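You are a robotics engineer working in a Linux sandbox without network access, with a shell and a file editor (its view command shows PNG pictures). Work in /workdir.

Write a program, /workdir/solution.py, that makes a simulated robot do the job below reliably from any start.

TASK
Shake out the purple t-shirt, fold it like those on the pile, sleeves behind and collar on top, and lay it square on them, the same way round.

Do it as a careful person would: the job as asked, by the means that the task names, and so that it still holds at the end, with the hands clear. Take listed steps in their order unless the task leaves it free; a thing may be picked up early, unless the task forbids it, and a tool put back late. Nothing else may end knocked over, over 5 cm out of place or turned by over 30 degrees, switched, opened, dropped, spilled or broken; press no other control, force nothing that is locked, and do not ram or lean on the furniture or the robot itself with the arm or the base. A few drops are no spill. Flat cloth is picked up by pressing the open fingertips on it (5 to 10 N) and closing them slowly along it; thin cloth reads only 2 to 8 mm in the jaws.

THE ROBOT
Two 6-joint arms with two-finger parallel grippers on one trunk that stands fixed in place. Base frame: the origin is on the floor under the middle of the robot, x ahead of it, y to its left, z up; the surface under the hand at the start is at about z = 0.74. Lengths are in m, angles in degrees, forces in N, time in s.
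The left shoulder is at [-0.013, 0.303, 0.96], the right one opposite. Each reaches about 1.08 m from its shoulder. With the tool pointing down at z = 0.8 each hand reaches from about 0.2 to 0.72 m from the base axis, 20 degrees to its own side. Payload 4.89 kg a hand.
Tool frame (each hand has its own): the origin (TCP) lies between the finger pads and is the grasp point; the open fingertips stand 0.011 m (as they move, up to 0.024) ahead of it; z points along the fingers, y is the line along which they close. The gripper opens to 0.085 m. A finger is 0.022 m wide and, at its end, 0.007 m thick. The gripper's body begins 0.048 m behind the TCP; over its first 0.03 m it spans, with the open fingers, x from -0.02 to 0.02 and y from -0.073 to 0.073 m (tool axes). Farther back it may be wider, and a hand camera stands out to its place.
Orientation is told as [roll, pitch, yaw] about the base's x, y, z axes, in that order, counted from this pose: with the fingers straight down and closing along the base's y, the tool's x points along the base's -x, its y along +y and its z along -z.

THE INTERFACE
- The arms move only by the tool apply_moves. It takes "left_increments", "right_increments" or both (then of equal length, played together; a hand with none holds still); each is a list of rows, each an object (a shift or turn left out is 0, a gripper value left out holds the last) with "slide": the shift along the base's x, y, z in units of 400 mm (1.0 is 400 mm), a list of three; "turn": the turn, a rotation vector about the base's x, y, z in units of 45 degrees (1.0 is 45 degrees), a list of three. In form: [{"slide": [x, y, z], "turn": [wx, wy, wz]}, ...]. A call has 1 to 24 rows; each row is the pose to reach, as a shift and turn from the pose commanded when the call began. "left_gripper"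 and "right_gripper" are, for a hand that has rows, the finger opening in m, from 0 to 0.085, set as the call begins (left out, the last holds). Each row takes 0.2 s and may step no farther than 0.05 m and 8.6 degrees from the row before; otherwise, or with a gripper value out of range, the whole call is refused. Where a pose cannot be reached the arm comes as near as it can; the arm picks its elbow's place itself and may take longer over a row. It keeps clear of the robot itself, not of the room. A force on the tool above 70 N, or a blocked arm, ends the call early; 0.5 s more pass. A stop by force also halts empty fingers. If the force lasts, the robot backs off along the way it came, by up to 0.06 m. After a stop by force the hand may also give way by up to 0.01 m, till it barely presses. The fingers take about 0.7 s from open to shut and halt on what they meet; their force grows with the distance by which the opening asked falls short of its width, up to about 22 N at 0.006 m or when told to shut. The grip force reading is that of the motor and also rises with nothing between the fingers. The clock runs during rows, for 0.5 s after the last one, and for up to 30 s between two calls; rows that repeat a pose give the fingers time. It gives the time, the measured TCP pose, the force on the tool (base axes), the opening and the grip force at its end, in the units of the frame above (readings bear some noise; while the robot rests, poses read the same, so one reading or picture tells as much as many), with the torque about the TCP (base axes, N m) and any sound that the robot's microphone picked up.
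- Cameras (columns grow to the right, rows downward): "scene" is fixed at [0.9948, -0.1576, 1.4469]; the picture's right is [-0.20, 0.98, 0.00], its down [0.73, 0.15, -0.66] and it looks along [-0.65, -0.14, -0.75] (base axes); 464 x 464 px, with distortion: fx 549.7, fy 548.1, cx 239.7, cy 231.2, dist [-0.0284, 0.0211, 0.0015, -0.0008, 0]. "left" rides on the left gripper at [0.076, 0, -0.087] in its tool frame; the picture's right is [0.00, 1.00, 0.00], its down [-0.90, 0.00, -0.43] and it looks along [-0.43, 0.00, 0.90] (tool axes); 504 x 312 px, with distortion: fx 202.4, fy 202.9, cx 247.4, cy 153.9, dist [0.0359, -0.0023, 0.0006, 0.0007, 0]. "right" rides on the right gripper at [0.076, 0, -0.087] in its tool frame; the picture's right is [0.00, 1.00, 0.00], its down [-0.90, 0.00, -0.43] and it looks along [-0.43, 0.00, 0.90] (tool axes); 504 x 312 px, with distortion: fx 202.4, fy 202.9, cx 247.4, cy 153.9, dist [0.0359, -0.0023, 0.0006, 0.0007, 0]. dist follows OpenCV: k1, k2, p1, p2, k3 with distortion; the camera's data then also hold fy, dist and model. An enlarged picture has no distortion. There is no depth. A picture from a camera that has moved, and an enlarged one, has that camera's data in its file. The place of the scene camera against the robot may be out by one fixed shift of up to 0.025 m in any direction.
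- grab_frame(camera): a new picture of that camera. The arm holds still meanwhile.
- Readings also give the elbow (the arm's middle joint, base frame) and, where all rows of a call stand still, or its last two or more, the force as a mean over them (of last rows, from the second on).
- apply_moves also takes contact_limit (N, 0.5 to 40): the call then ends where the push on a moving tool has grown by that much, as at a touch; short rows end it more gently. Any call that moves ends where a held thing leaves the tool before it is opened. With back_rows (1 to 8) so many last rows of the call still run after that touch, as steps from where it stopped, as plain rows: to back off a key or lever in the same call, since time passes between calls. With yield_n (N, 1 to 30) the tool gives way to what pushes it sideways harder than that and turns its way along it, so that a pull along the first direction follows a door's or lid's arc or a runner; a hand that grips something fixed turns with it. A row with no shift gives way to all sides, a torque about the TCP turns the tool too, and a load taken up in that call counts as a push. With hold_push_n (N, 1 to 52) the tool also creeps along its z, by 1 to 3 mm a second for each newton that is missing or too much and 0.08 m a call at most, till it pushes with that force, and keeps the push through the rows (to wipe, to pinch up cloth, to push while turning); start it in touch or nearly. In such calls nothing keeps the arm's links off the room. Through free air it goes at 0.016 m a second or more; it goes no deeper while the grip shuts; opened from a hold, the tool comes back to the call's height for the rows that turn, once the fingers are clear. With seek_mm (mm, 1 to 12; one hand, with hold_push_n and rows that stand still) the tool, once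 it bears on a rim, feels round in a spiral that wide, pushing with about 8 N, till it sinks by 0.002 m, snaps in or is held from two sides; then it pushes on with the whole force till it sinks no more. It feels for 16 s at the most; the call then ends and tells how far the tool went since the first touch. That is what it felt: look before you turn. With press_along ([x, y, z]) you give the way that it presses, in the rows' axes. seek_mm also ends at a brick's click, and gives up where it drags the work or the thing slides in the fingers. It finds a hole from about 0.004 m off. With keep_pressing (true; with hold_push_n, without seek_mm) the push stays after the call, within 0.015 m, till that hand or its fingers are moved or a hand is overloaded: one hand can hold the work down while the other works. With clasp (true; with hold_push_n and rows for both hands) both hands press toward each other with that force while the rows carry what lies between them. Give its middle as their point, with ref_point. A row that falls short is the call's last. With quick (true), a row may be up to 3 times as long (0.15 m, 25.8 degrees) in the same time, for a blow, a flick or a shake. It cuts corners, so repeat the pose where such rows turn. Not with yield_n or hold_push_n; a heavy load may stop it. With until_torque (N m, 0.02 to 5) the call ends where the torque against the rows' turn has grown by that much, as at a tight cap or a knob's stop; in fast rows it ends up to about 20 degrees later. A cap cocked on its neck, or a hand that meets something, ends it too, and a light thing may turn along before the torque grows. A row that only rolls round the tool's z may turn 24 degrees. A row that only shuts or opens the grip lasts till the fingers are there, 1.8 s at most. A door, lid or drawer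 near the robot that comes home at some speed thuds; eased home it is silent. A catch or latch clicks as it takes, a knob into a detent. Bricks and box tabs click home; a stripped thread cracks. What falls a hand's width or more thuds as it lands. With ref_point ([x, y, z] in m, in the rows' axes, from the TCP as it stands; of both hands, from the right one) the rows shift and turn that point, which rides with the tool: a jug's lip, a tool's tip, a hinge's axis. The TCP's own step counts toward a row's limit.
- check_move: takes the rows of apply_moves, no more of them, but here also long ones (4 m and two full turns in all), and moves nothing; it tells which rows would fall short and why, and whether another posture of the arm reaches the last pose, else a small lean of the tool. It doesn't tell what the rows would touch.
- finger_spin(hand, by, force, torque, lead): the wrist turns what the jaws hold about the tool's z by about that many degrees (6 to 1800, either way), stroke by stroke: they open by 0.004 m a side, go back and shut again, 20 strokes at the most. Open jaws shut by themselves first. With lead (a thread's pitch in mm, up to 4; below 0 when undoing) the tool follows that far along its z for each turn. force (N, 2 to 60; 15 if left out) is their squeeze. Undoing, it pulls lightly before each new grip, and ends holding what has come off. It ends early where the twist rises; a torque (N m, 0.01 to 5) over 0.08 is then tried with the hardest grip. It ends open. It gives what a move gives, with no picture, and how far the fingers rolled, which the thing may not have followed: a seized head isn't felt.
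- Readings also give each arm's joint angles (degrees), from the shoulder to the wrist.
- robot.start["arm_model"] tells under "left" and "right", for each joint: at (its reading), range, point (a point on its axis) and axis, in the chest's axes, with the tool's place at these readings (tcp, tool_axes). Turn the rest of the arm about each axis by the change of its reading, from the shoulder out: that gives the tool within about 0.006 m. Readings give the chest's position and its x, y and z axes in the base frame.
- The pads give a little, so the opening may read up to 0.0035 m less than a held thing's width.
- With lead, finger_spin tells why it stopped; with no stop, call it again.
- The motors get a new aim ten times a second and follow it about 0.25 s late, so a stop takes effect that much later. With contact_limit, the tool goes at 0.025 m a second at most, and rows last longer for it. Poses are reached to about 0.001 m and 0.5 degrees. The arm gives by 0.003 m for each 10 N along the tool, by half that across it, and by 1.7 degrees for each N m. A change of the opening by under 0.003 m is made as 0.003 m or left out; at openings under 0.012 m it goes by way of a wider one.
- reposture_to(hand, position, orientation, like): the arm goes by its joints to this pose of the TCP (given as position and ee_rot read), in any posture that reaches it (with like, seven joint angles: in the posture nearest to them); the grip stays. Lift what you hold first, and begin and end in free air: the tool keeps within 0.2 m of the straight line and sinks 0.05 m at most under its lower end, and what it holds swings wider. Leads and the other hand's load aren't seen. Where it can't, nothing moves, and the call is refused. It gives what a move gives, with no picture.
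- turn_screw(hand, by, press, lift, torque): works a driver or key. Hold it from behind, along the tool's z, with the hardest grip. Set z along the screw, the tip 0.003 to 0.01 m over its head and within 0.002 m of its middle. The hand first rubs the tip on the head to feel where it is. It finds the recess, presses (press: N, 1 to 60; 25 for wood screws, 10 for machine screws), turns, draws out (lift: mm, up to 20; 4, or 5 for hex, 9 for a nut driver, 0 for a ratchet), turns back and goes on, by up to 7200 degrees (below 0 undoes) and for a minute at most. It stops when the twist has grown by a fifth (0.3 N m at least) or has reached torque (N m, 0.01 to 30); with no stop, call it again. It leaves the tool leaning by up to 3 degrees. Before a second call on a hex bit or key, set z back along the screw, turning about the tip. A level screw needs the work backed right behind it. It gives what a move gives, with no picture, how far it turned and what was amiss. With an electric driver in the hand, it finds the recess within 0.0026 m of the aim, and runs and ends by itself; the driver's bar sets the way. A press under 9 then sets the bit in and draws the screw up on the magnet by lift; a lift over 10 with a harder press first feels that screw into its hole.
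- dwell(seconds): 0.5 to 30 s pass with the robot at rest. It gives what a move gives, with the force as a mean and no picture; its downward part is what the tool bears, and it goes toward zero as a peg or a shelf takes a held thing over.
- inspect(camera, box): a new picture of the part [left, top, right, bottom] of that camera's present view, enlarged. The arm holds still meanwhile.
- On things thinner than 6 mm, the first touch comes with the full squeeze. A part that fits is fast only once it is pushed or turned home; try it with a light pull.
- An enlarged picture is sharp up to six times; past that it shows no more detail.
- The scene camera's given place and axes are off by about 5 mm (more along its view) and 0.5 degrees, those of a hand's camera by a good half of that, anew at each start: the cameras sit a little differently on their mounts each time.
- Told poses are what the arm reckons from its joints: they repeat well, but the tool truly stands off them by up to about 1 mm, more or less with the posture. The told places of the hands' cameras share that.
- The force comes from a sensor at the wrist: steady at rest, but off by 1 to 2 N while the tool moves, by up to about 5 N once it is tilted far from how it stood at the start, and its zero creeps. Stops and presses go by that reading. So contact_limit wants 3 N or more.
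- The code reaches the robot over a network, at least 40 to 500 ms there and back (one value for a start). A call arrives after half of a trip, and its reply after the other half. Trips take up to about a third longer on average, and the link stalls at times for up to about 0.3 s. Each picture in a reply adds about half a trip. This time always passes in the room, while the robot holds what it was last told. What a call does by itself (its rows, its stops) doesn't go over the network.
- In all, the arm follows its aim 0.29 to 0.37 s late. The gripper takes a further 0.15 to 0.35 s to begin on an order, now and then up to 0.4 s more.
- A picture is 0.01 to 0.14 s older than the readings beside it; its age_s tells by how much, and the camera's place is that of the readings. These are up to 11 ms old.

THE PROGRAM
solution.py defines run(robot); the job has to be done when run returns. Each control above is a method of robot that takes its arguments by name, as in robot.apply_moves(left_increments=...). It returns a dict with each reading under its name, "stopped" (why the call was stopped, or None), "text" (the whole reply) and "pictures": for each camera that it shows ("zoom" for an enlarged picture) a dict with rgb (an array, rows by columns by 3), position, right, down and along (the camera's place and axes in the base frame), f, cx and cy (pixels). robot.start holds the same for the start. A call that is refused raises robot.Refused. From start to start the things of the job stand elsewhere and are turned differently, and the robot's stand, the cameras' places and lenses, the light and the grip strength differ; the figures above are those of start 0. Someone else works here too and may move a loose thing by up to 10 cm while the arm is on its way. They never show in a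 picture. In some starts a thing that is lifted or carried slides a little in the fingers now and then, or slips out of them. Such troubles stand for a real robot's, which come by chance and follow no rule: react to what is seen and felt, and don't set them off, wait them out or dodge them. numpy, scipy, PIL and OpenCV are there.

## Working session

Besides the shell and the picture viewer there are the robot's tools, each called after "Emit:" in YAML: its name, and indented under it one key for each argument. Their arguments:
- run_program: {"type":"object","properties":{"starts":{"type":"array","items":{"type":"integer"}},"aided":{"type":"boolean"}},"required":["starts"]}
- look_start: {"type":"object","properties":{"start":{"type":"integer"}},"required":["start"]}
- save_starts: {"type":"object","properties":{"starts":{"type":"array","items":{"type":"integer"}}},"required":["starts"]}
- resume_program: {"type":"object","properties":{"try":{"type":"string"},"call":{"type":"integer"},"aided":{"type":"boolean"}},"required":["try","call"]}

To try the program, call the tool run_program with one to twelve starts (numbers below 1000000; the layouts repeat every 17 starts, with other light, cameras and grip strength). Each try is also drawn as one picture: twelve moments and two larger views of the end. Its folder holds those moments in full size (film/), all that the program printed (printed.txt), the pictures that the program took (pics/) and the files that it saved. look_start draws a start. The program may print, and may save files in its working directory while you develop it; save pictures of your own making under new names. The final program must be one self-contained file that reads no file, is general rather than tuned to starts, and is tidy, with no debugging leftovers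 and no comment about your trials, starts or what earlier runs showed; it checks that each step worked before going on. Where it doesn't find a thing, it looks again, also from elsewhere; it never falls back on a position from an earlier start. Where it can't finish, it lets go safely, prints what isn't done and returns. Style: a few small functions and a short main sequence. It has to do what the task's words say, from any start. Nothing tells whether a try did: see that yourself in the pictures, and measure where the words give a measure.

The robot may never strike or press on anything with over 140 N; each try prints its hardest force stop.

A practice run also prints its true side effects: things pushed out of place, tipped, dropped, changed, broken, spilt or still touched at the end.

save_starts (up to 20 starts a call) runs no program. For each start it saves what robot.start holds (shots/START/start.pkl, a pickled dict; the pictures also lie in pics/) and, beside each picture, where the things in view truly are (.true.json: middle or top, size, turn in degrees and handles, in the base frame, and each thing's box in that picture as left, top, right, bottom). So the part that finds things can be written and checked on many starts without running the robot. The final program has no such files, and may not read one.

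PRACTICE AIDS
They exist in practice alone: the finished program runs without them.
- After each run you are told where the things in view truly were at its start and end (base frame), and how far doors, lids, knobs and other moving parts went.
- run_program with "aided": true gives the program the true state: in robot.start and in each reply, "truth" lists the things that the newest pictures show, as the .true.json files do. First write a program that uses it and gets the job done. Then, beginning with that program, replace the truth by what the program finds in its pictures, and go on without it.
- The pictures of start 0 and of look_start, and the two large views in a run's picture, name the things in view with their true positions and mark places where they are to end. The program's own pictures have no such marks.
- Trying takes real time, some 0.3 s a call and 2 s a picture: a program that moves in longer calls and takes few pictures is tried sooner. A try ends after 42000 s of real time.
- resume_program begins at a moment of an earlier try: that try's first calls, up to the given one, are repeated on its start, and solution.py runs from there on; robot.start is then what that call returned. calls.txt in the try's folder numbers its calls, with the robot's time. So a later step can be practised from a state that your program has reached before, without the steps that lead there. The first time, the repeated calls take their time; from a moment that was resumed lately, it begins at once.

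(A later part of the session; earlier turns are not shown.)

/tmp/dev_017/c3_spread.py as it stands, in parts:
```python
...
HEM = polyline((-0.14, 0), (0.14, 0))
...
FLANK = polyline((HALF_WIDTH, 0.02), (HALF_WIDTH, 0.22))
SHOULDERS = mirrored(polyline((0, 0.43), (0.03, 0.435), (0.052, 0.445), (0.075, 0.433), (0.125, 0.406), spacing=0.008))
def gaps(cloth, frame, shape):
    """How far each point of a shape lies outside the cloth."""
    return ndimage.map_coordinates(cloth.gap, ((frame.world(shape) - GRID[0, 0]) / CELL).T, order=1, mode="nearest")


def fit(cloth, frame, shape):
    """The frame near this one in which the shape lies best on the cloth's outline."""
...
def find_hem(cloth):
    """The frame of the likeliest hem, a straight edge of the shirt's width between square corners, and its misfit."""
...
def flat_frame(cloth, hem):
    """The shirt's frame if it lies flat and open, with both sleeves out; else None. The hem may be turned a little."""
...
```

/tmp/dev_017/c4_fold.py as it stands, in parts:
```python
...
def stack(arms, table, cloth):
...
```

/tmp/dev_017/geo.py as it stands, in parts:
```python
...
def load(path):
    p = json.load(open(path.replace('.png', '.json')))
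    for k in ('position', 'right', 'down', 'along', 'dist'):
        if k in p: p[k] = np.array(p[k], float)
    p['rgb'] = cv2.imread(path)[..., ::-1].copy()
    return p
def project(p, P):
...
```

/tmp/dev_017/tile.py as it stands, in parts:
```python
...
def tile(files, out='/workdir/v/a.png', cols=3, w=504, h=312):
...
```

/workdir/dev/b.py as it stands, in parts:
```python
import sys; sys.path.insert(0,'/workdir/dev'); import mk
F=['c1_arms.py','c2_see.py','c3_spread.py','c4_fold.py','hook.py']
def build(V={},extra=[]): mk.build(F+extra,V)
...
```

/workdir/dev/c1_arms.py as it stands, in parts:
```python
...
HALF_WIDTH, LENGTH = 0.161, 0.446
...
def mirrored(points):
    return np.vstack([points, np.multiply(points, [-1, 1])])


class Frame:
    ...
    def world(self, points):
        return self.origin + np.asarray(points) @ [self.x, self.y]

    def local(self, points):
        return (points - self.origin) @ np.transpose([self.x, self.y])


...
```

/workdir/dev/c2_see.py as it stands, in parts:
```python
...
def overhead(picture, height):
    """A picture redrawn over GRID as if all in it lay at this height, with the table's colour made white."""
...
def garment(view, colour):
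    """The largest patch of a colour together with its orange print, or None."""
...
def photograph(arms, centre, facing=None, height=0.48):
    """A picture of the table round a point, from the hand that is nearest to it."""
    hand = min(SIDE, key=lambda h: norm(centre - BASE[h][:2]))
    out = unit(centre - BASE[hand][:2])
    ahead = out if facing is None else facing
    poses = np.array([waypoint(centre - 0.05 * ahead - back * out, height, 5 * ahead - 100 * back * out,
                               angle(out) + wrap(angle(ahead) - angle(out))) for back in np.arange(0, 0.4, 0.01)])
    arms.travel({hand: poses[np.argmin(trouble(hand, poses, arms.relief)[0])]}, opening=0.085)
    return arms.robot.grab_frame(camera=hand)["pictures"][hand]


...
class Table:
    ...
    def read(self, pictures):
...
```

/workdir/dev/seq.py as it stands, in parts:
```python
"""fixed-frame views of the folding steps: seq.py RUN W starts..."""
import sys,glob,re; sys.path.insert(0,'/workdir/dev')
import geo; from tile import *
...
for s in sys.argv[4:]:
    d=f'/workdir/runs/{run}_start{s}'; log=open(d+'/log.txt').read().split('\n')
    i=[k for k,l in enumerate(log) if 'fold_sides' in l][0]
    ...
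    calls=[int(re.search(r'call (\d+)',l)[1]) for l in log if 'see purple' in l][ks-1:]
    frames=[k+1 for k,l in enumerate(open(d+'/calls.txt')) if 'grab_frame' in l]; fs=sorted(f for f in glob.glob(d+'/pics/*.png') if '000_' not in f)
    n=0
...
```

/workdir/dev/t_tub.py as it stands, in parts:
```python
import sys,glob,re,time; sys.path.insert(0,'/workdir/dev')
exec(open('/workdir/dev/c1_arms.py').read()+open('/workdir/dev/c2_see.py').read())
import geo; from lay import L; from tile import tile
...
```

View /workdir/v/a.png

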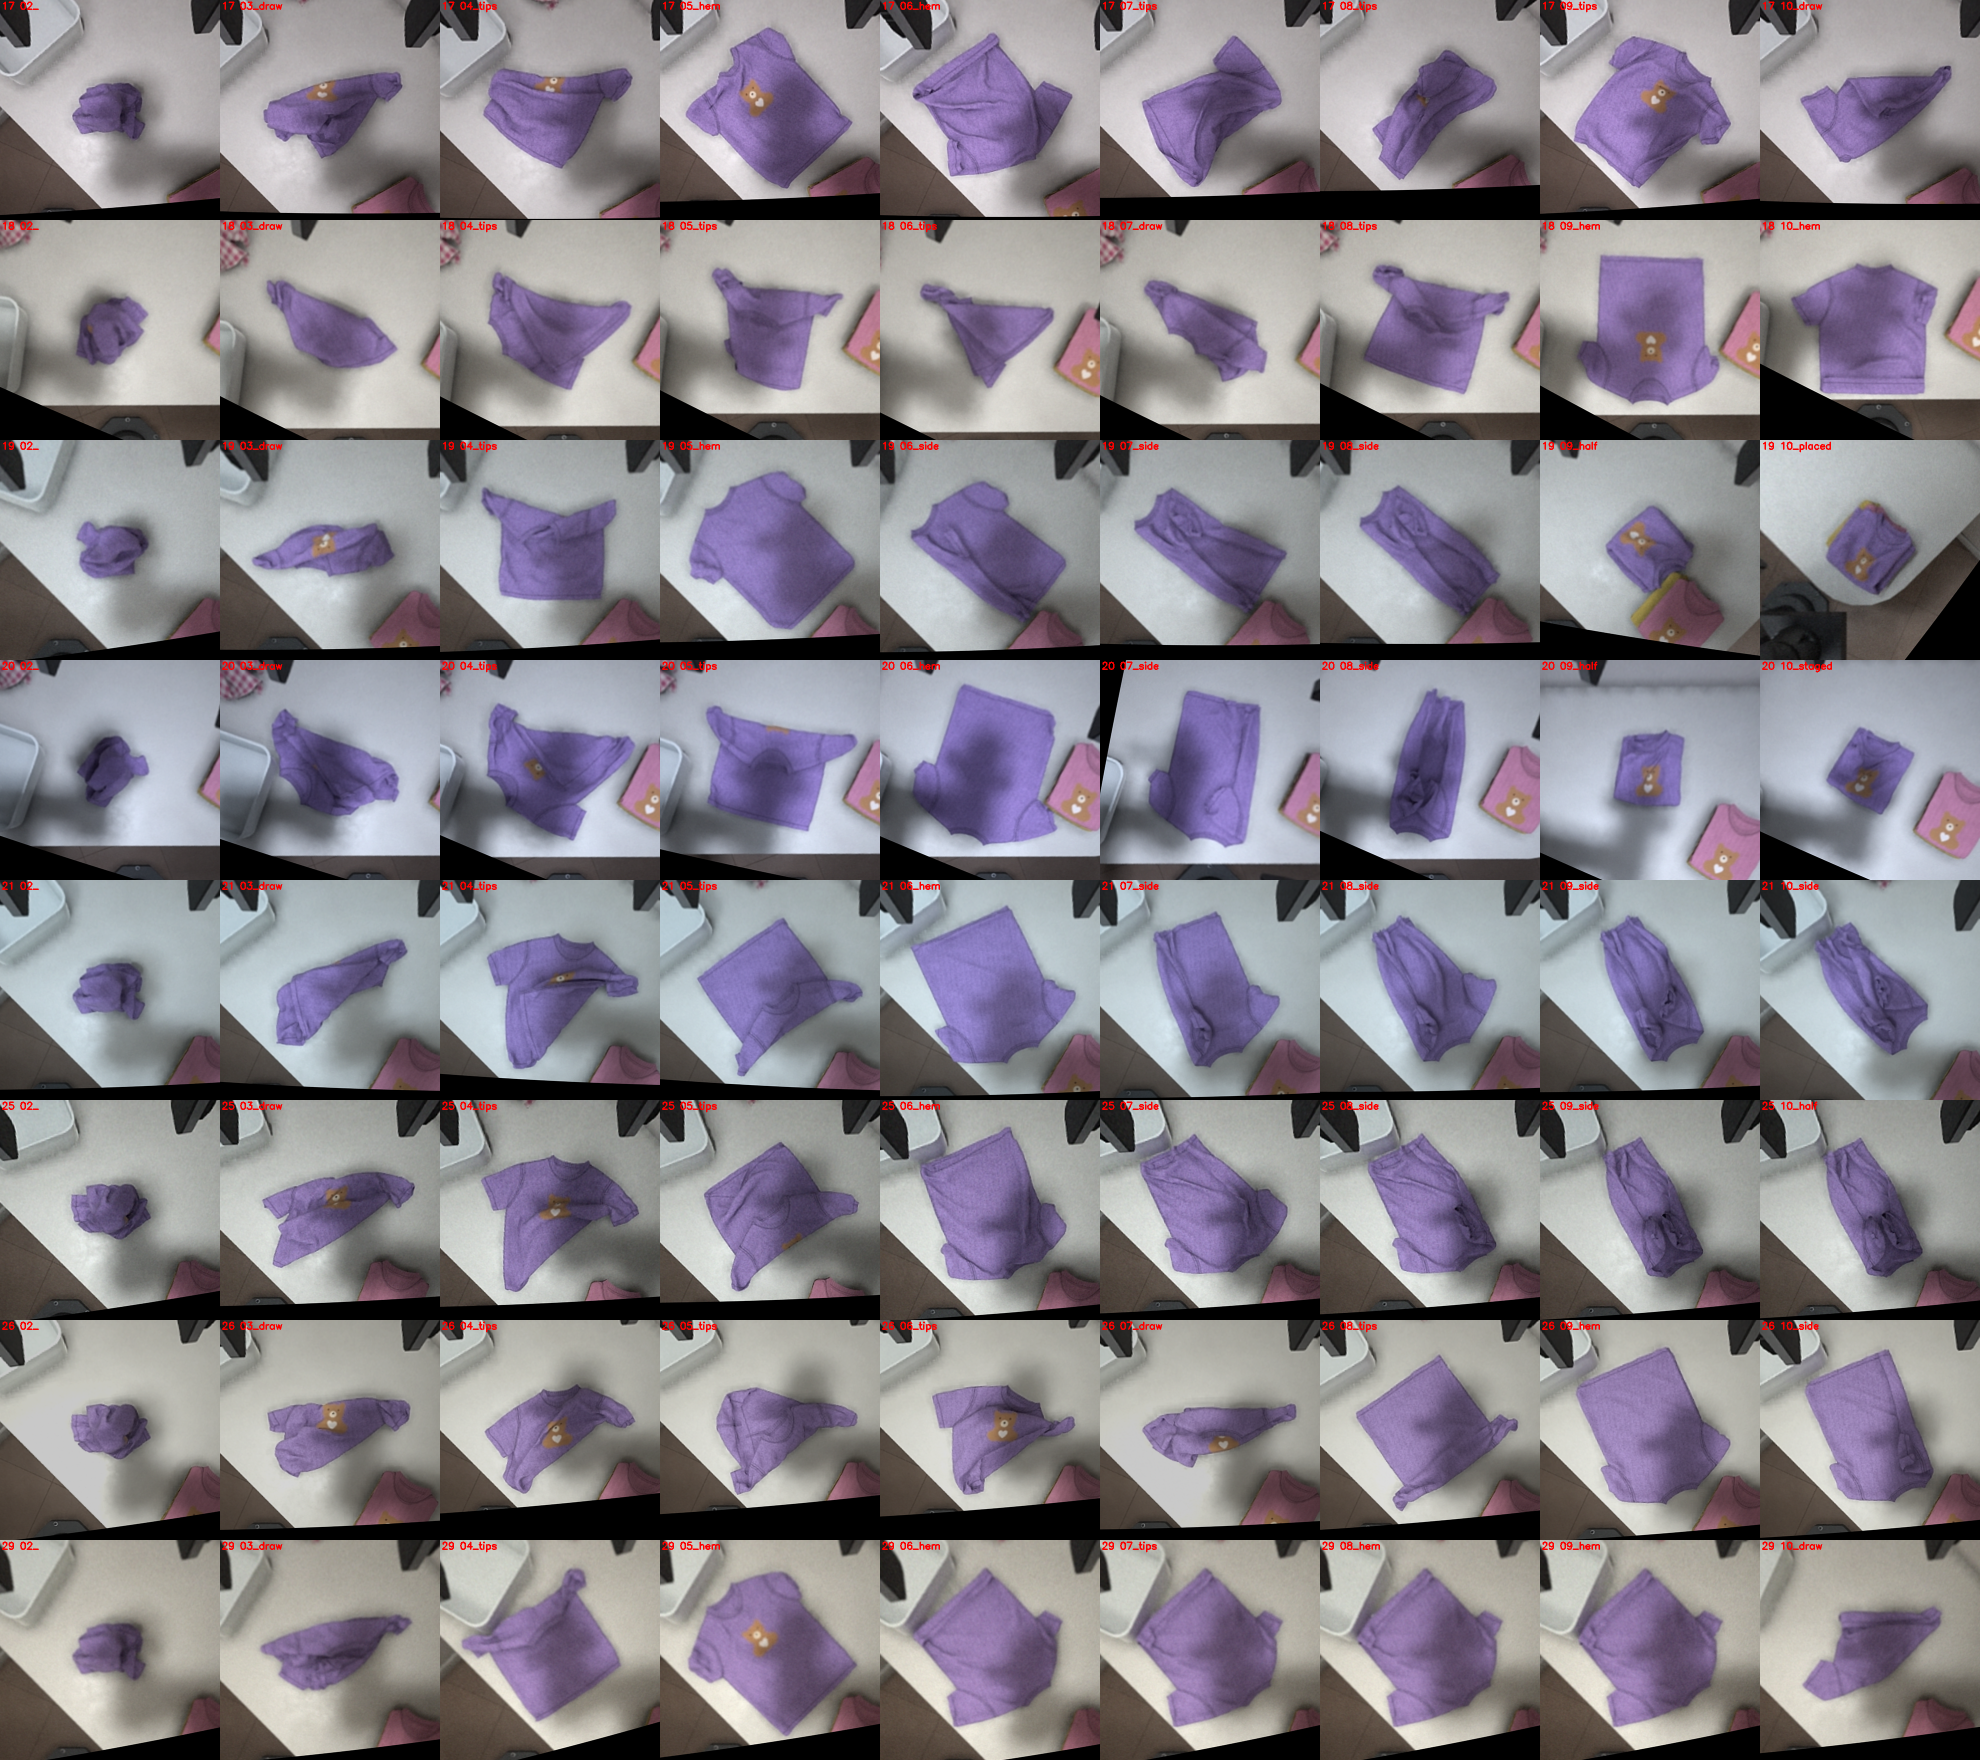

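```bash
cd /workdir; grep -n "def " dev/c1_arms.py | tr '\n' ' ' | cut -c1-2500; echo; diff <(cat /tmp/dev_017/c2_see.py) dev/c2_see.py; diff -q /tmp/dev_017/c3_spread.py dev/c3_spread.py; diff -q /tmp/dev_017/c4_fold.py dev/c4_fold.py
cat > dev/t_flat.py <<'EOF'
"""misfits of the flat check on the pictures of a run: t_flat.py RUN"""
import sys,glob,re; sys.path.insert(0,'/workdir/dev')
V={}
exec(''.join(open('/workdir/dev/'+f).read() for f in ('c1_arms.py','c2_see.py','c3_spread.py')))
import geo; from tile import tile
ims=[]
for d in sorted(glob.glob(f'/workdir/runs/{sys.argv[1]}_start*')):
    log=open(d+'/log.txt').read().split('\n')
    frames=[k+1 for k,l in enumerate(open(d+'/calls.txt')) if 'grab_frame' in l]; fs=sorted(f for f in glob.glob(d+'/pics/*.png') if '000_' not in f)
    for l in log:
        m=re.search(r'see purple (\d+) call (\d+)',l)
        if not m or not glob.glob(f'{d}/v{int(m[1]):02d}_hem.png'): continue
        p=geo.load(fs[frames.index(int(m[2]))]); v=overhead(p,.006); c=garment(v,v.purple&v.seen)
        hem,mf=find_hem(c)
        if hem is None: continue
        x,y=hem.local(c.outline).T; short=LENGTH-y[abs(x)<.08].max(); body=np.vstack([mirrored(FLANK[:-3]),HEM,SHOULDERS-[0,short]]); f=fit(c,hem,body); ms=abs(gaps(c,f,body))
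        g=np.stack(np.meshgrid(np.arange(.26,-.26,-.0015),np.arange(.49,-.05,-.0015)),-1); uv=np.nan_to_num(geo.project(p,np.dstack([f.world(g),np.full(g.shape[:2],.746)]))).astype(np.float32)
        im=cv2.remap(p['rgb'],uv[...,0],uv[...,1],cv2.INTER_CUBIC)[...,::-1].copy(); im=np.clip(im*(225/max(60,np.percentile(im,90))),0,255).astype(np.uint8)
        for q in body: cv2.circle(im,(int((.26-q[0])/.0015),int((.49-q[1])/.0015)),1,(0,255,0) if flat_frame(c,hem) else (0,0,255),-1)
        cv2.putText(im,f"{d.split('start')[1]}/{m[1]} h{mf*1e3:.1f} b{ms.mean()*1e3:.1f}/{np.percentile(ms,95)*1e3:.0f} s{short*1e3:.0f}",(2,18),0,.6,(0,0,200),2); ims.append(im)
tile(ims,cols=7,w=280,h=290)
EOF
python3 dev/t_flat.py 017
```

```text
40:def norm(v): 44:def unit(v): 48:def angle(v): 52:def heading(degrees): 56:def left_of(v): 60:def wrap(degrees, period=360): 64:def above(value, limit): 68:def at(image, points): 74:def mirrored(points): 81:    def __init__(self, origin, degrees): 86:    def world(self, points): 89:    def local(self, points): 104:def tool_axes(poses): 110:def arm_at(hand, poses): 133:def distances(a, b): 137:def trouble(hand, poses, relief): 150:def clash(balls, others, margin): 155:def within_reach(hand, poses): 161:def rows_between(start, end, step, turn): 167:def plan_travel(start, goal, relief): 169:    def raised(poses): 172:    def rated(stations): 192:def lean_choices(hand, closing, way, relief): 205:def smoothest(choices, others): 221:def plan_paths(closings, ways, relief): 231:def waypoint(point, height, lean=(0, 0), turn=0): 235:def line_turn(left, right): 241:def plan_pinch(hand, spot, inward, bite, relief): 255:def plan_carry(spots, routes, relief, bite=0.04): 278:    def __init__(self, robot): 282:    def pose(self, hand): 289:    def holding(self,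 hands): 292:    def play(self, rows, opening=None, **options): 308:    def go(self, paths, step=0.045, wait=0, settle=1, **options): 324:    def miss(self, goals): 327:    def travel(self, goals, opening=None): 338:    def press(self, poses, opening, thickness, force): 340:        def over(height): 348:    def pinch(self, plan, thickness, force): 357:    def release(self, plan, stroke): 366:    def carry(self, plan, thickness=0.0, force=7, stroke=0.0, shake_at=None, slow_from=None): 368:        def follow(index, **options): 

64c64
<     arms.travel({hand: poses[np.argmin(trouble(hand, poses, np.zeros((1, 1))))]}, opening=0.085)
---
>     arms.travel({hand: poses[np.argmin(trouble(hand, poses, arms.relief)[0])]}, opening=0.085)
143c143
<     return best[0], beyond_rim(best[1], GRID) < 0.008 if best[1] else np.zeros(GRID.shape[:2], bool)
---
>     return best[0], beyond_rim(best[1], GRID) < 0.025 if best[1] else np.zeros(GRID.shape[:2], bool)
177a178
>         arms.relief = self.relief
184c185
<         free = self.top & ~grown(self.relief > 0, 0.025) & ~grown(self.relief > 0.05, 0.035) & ~grown(self.relief > 0.5, 0.07)
---
>         free = self.top & ~grown(self.relief > 0, 0.025) & ~grown(self.relief > 0.05, 0.03) & ~grown(self.relief > 0.5, 0.07)
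```

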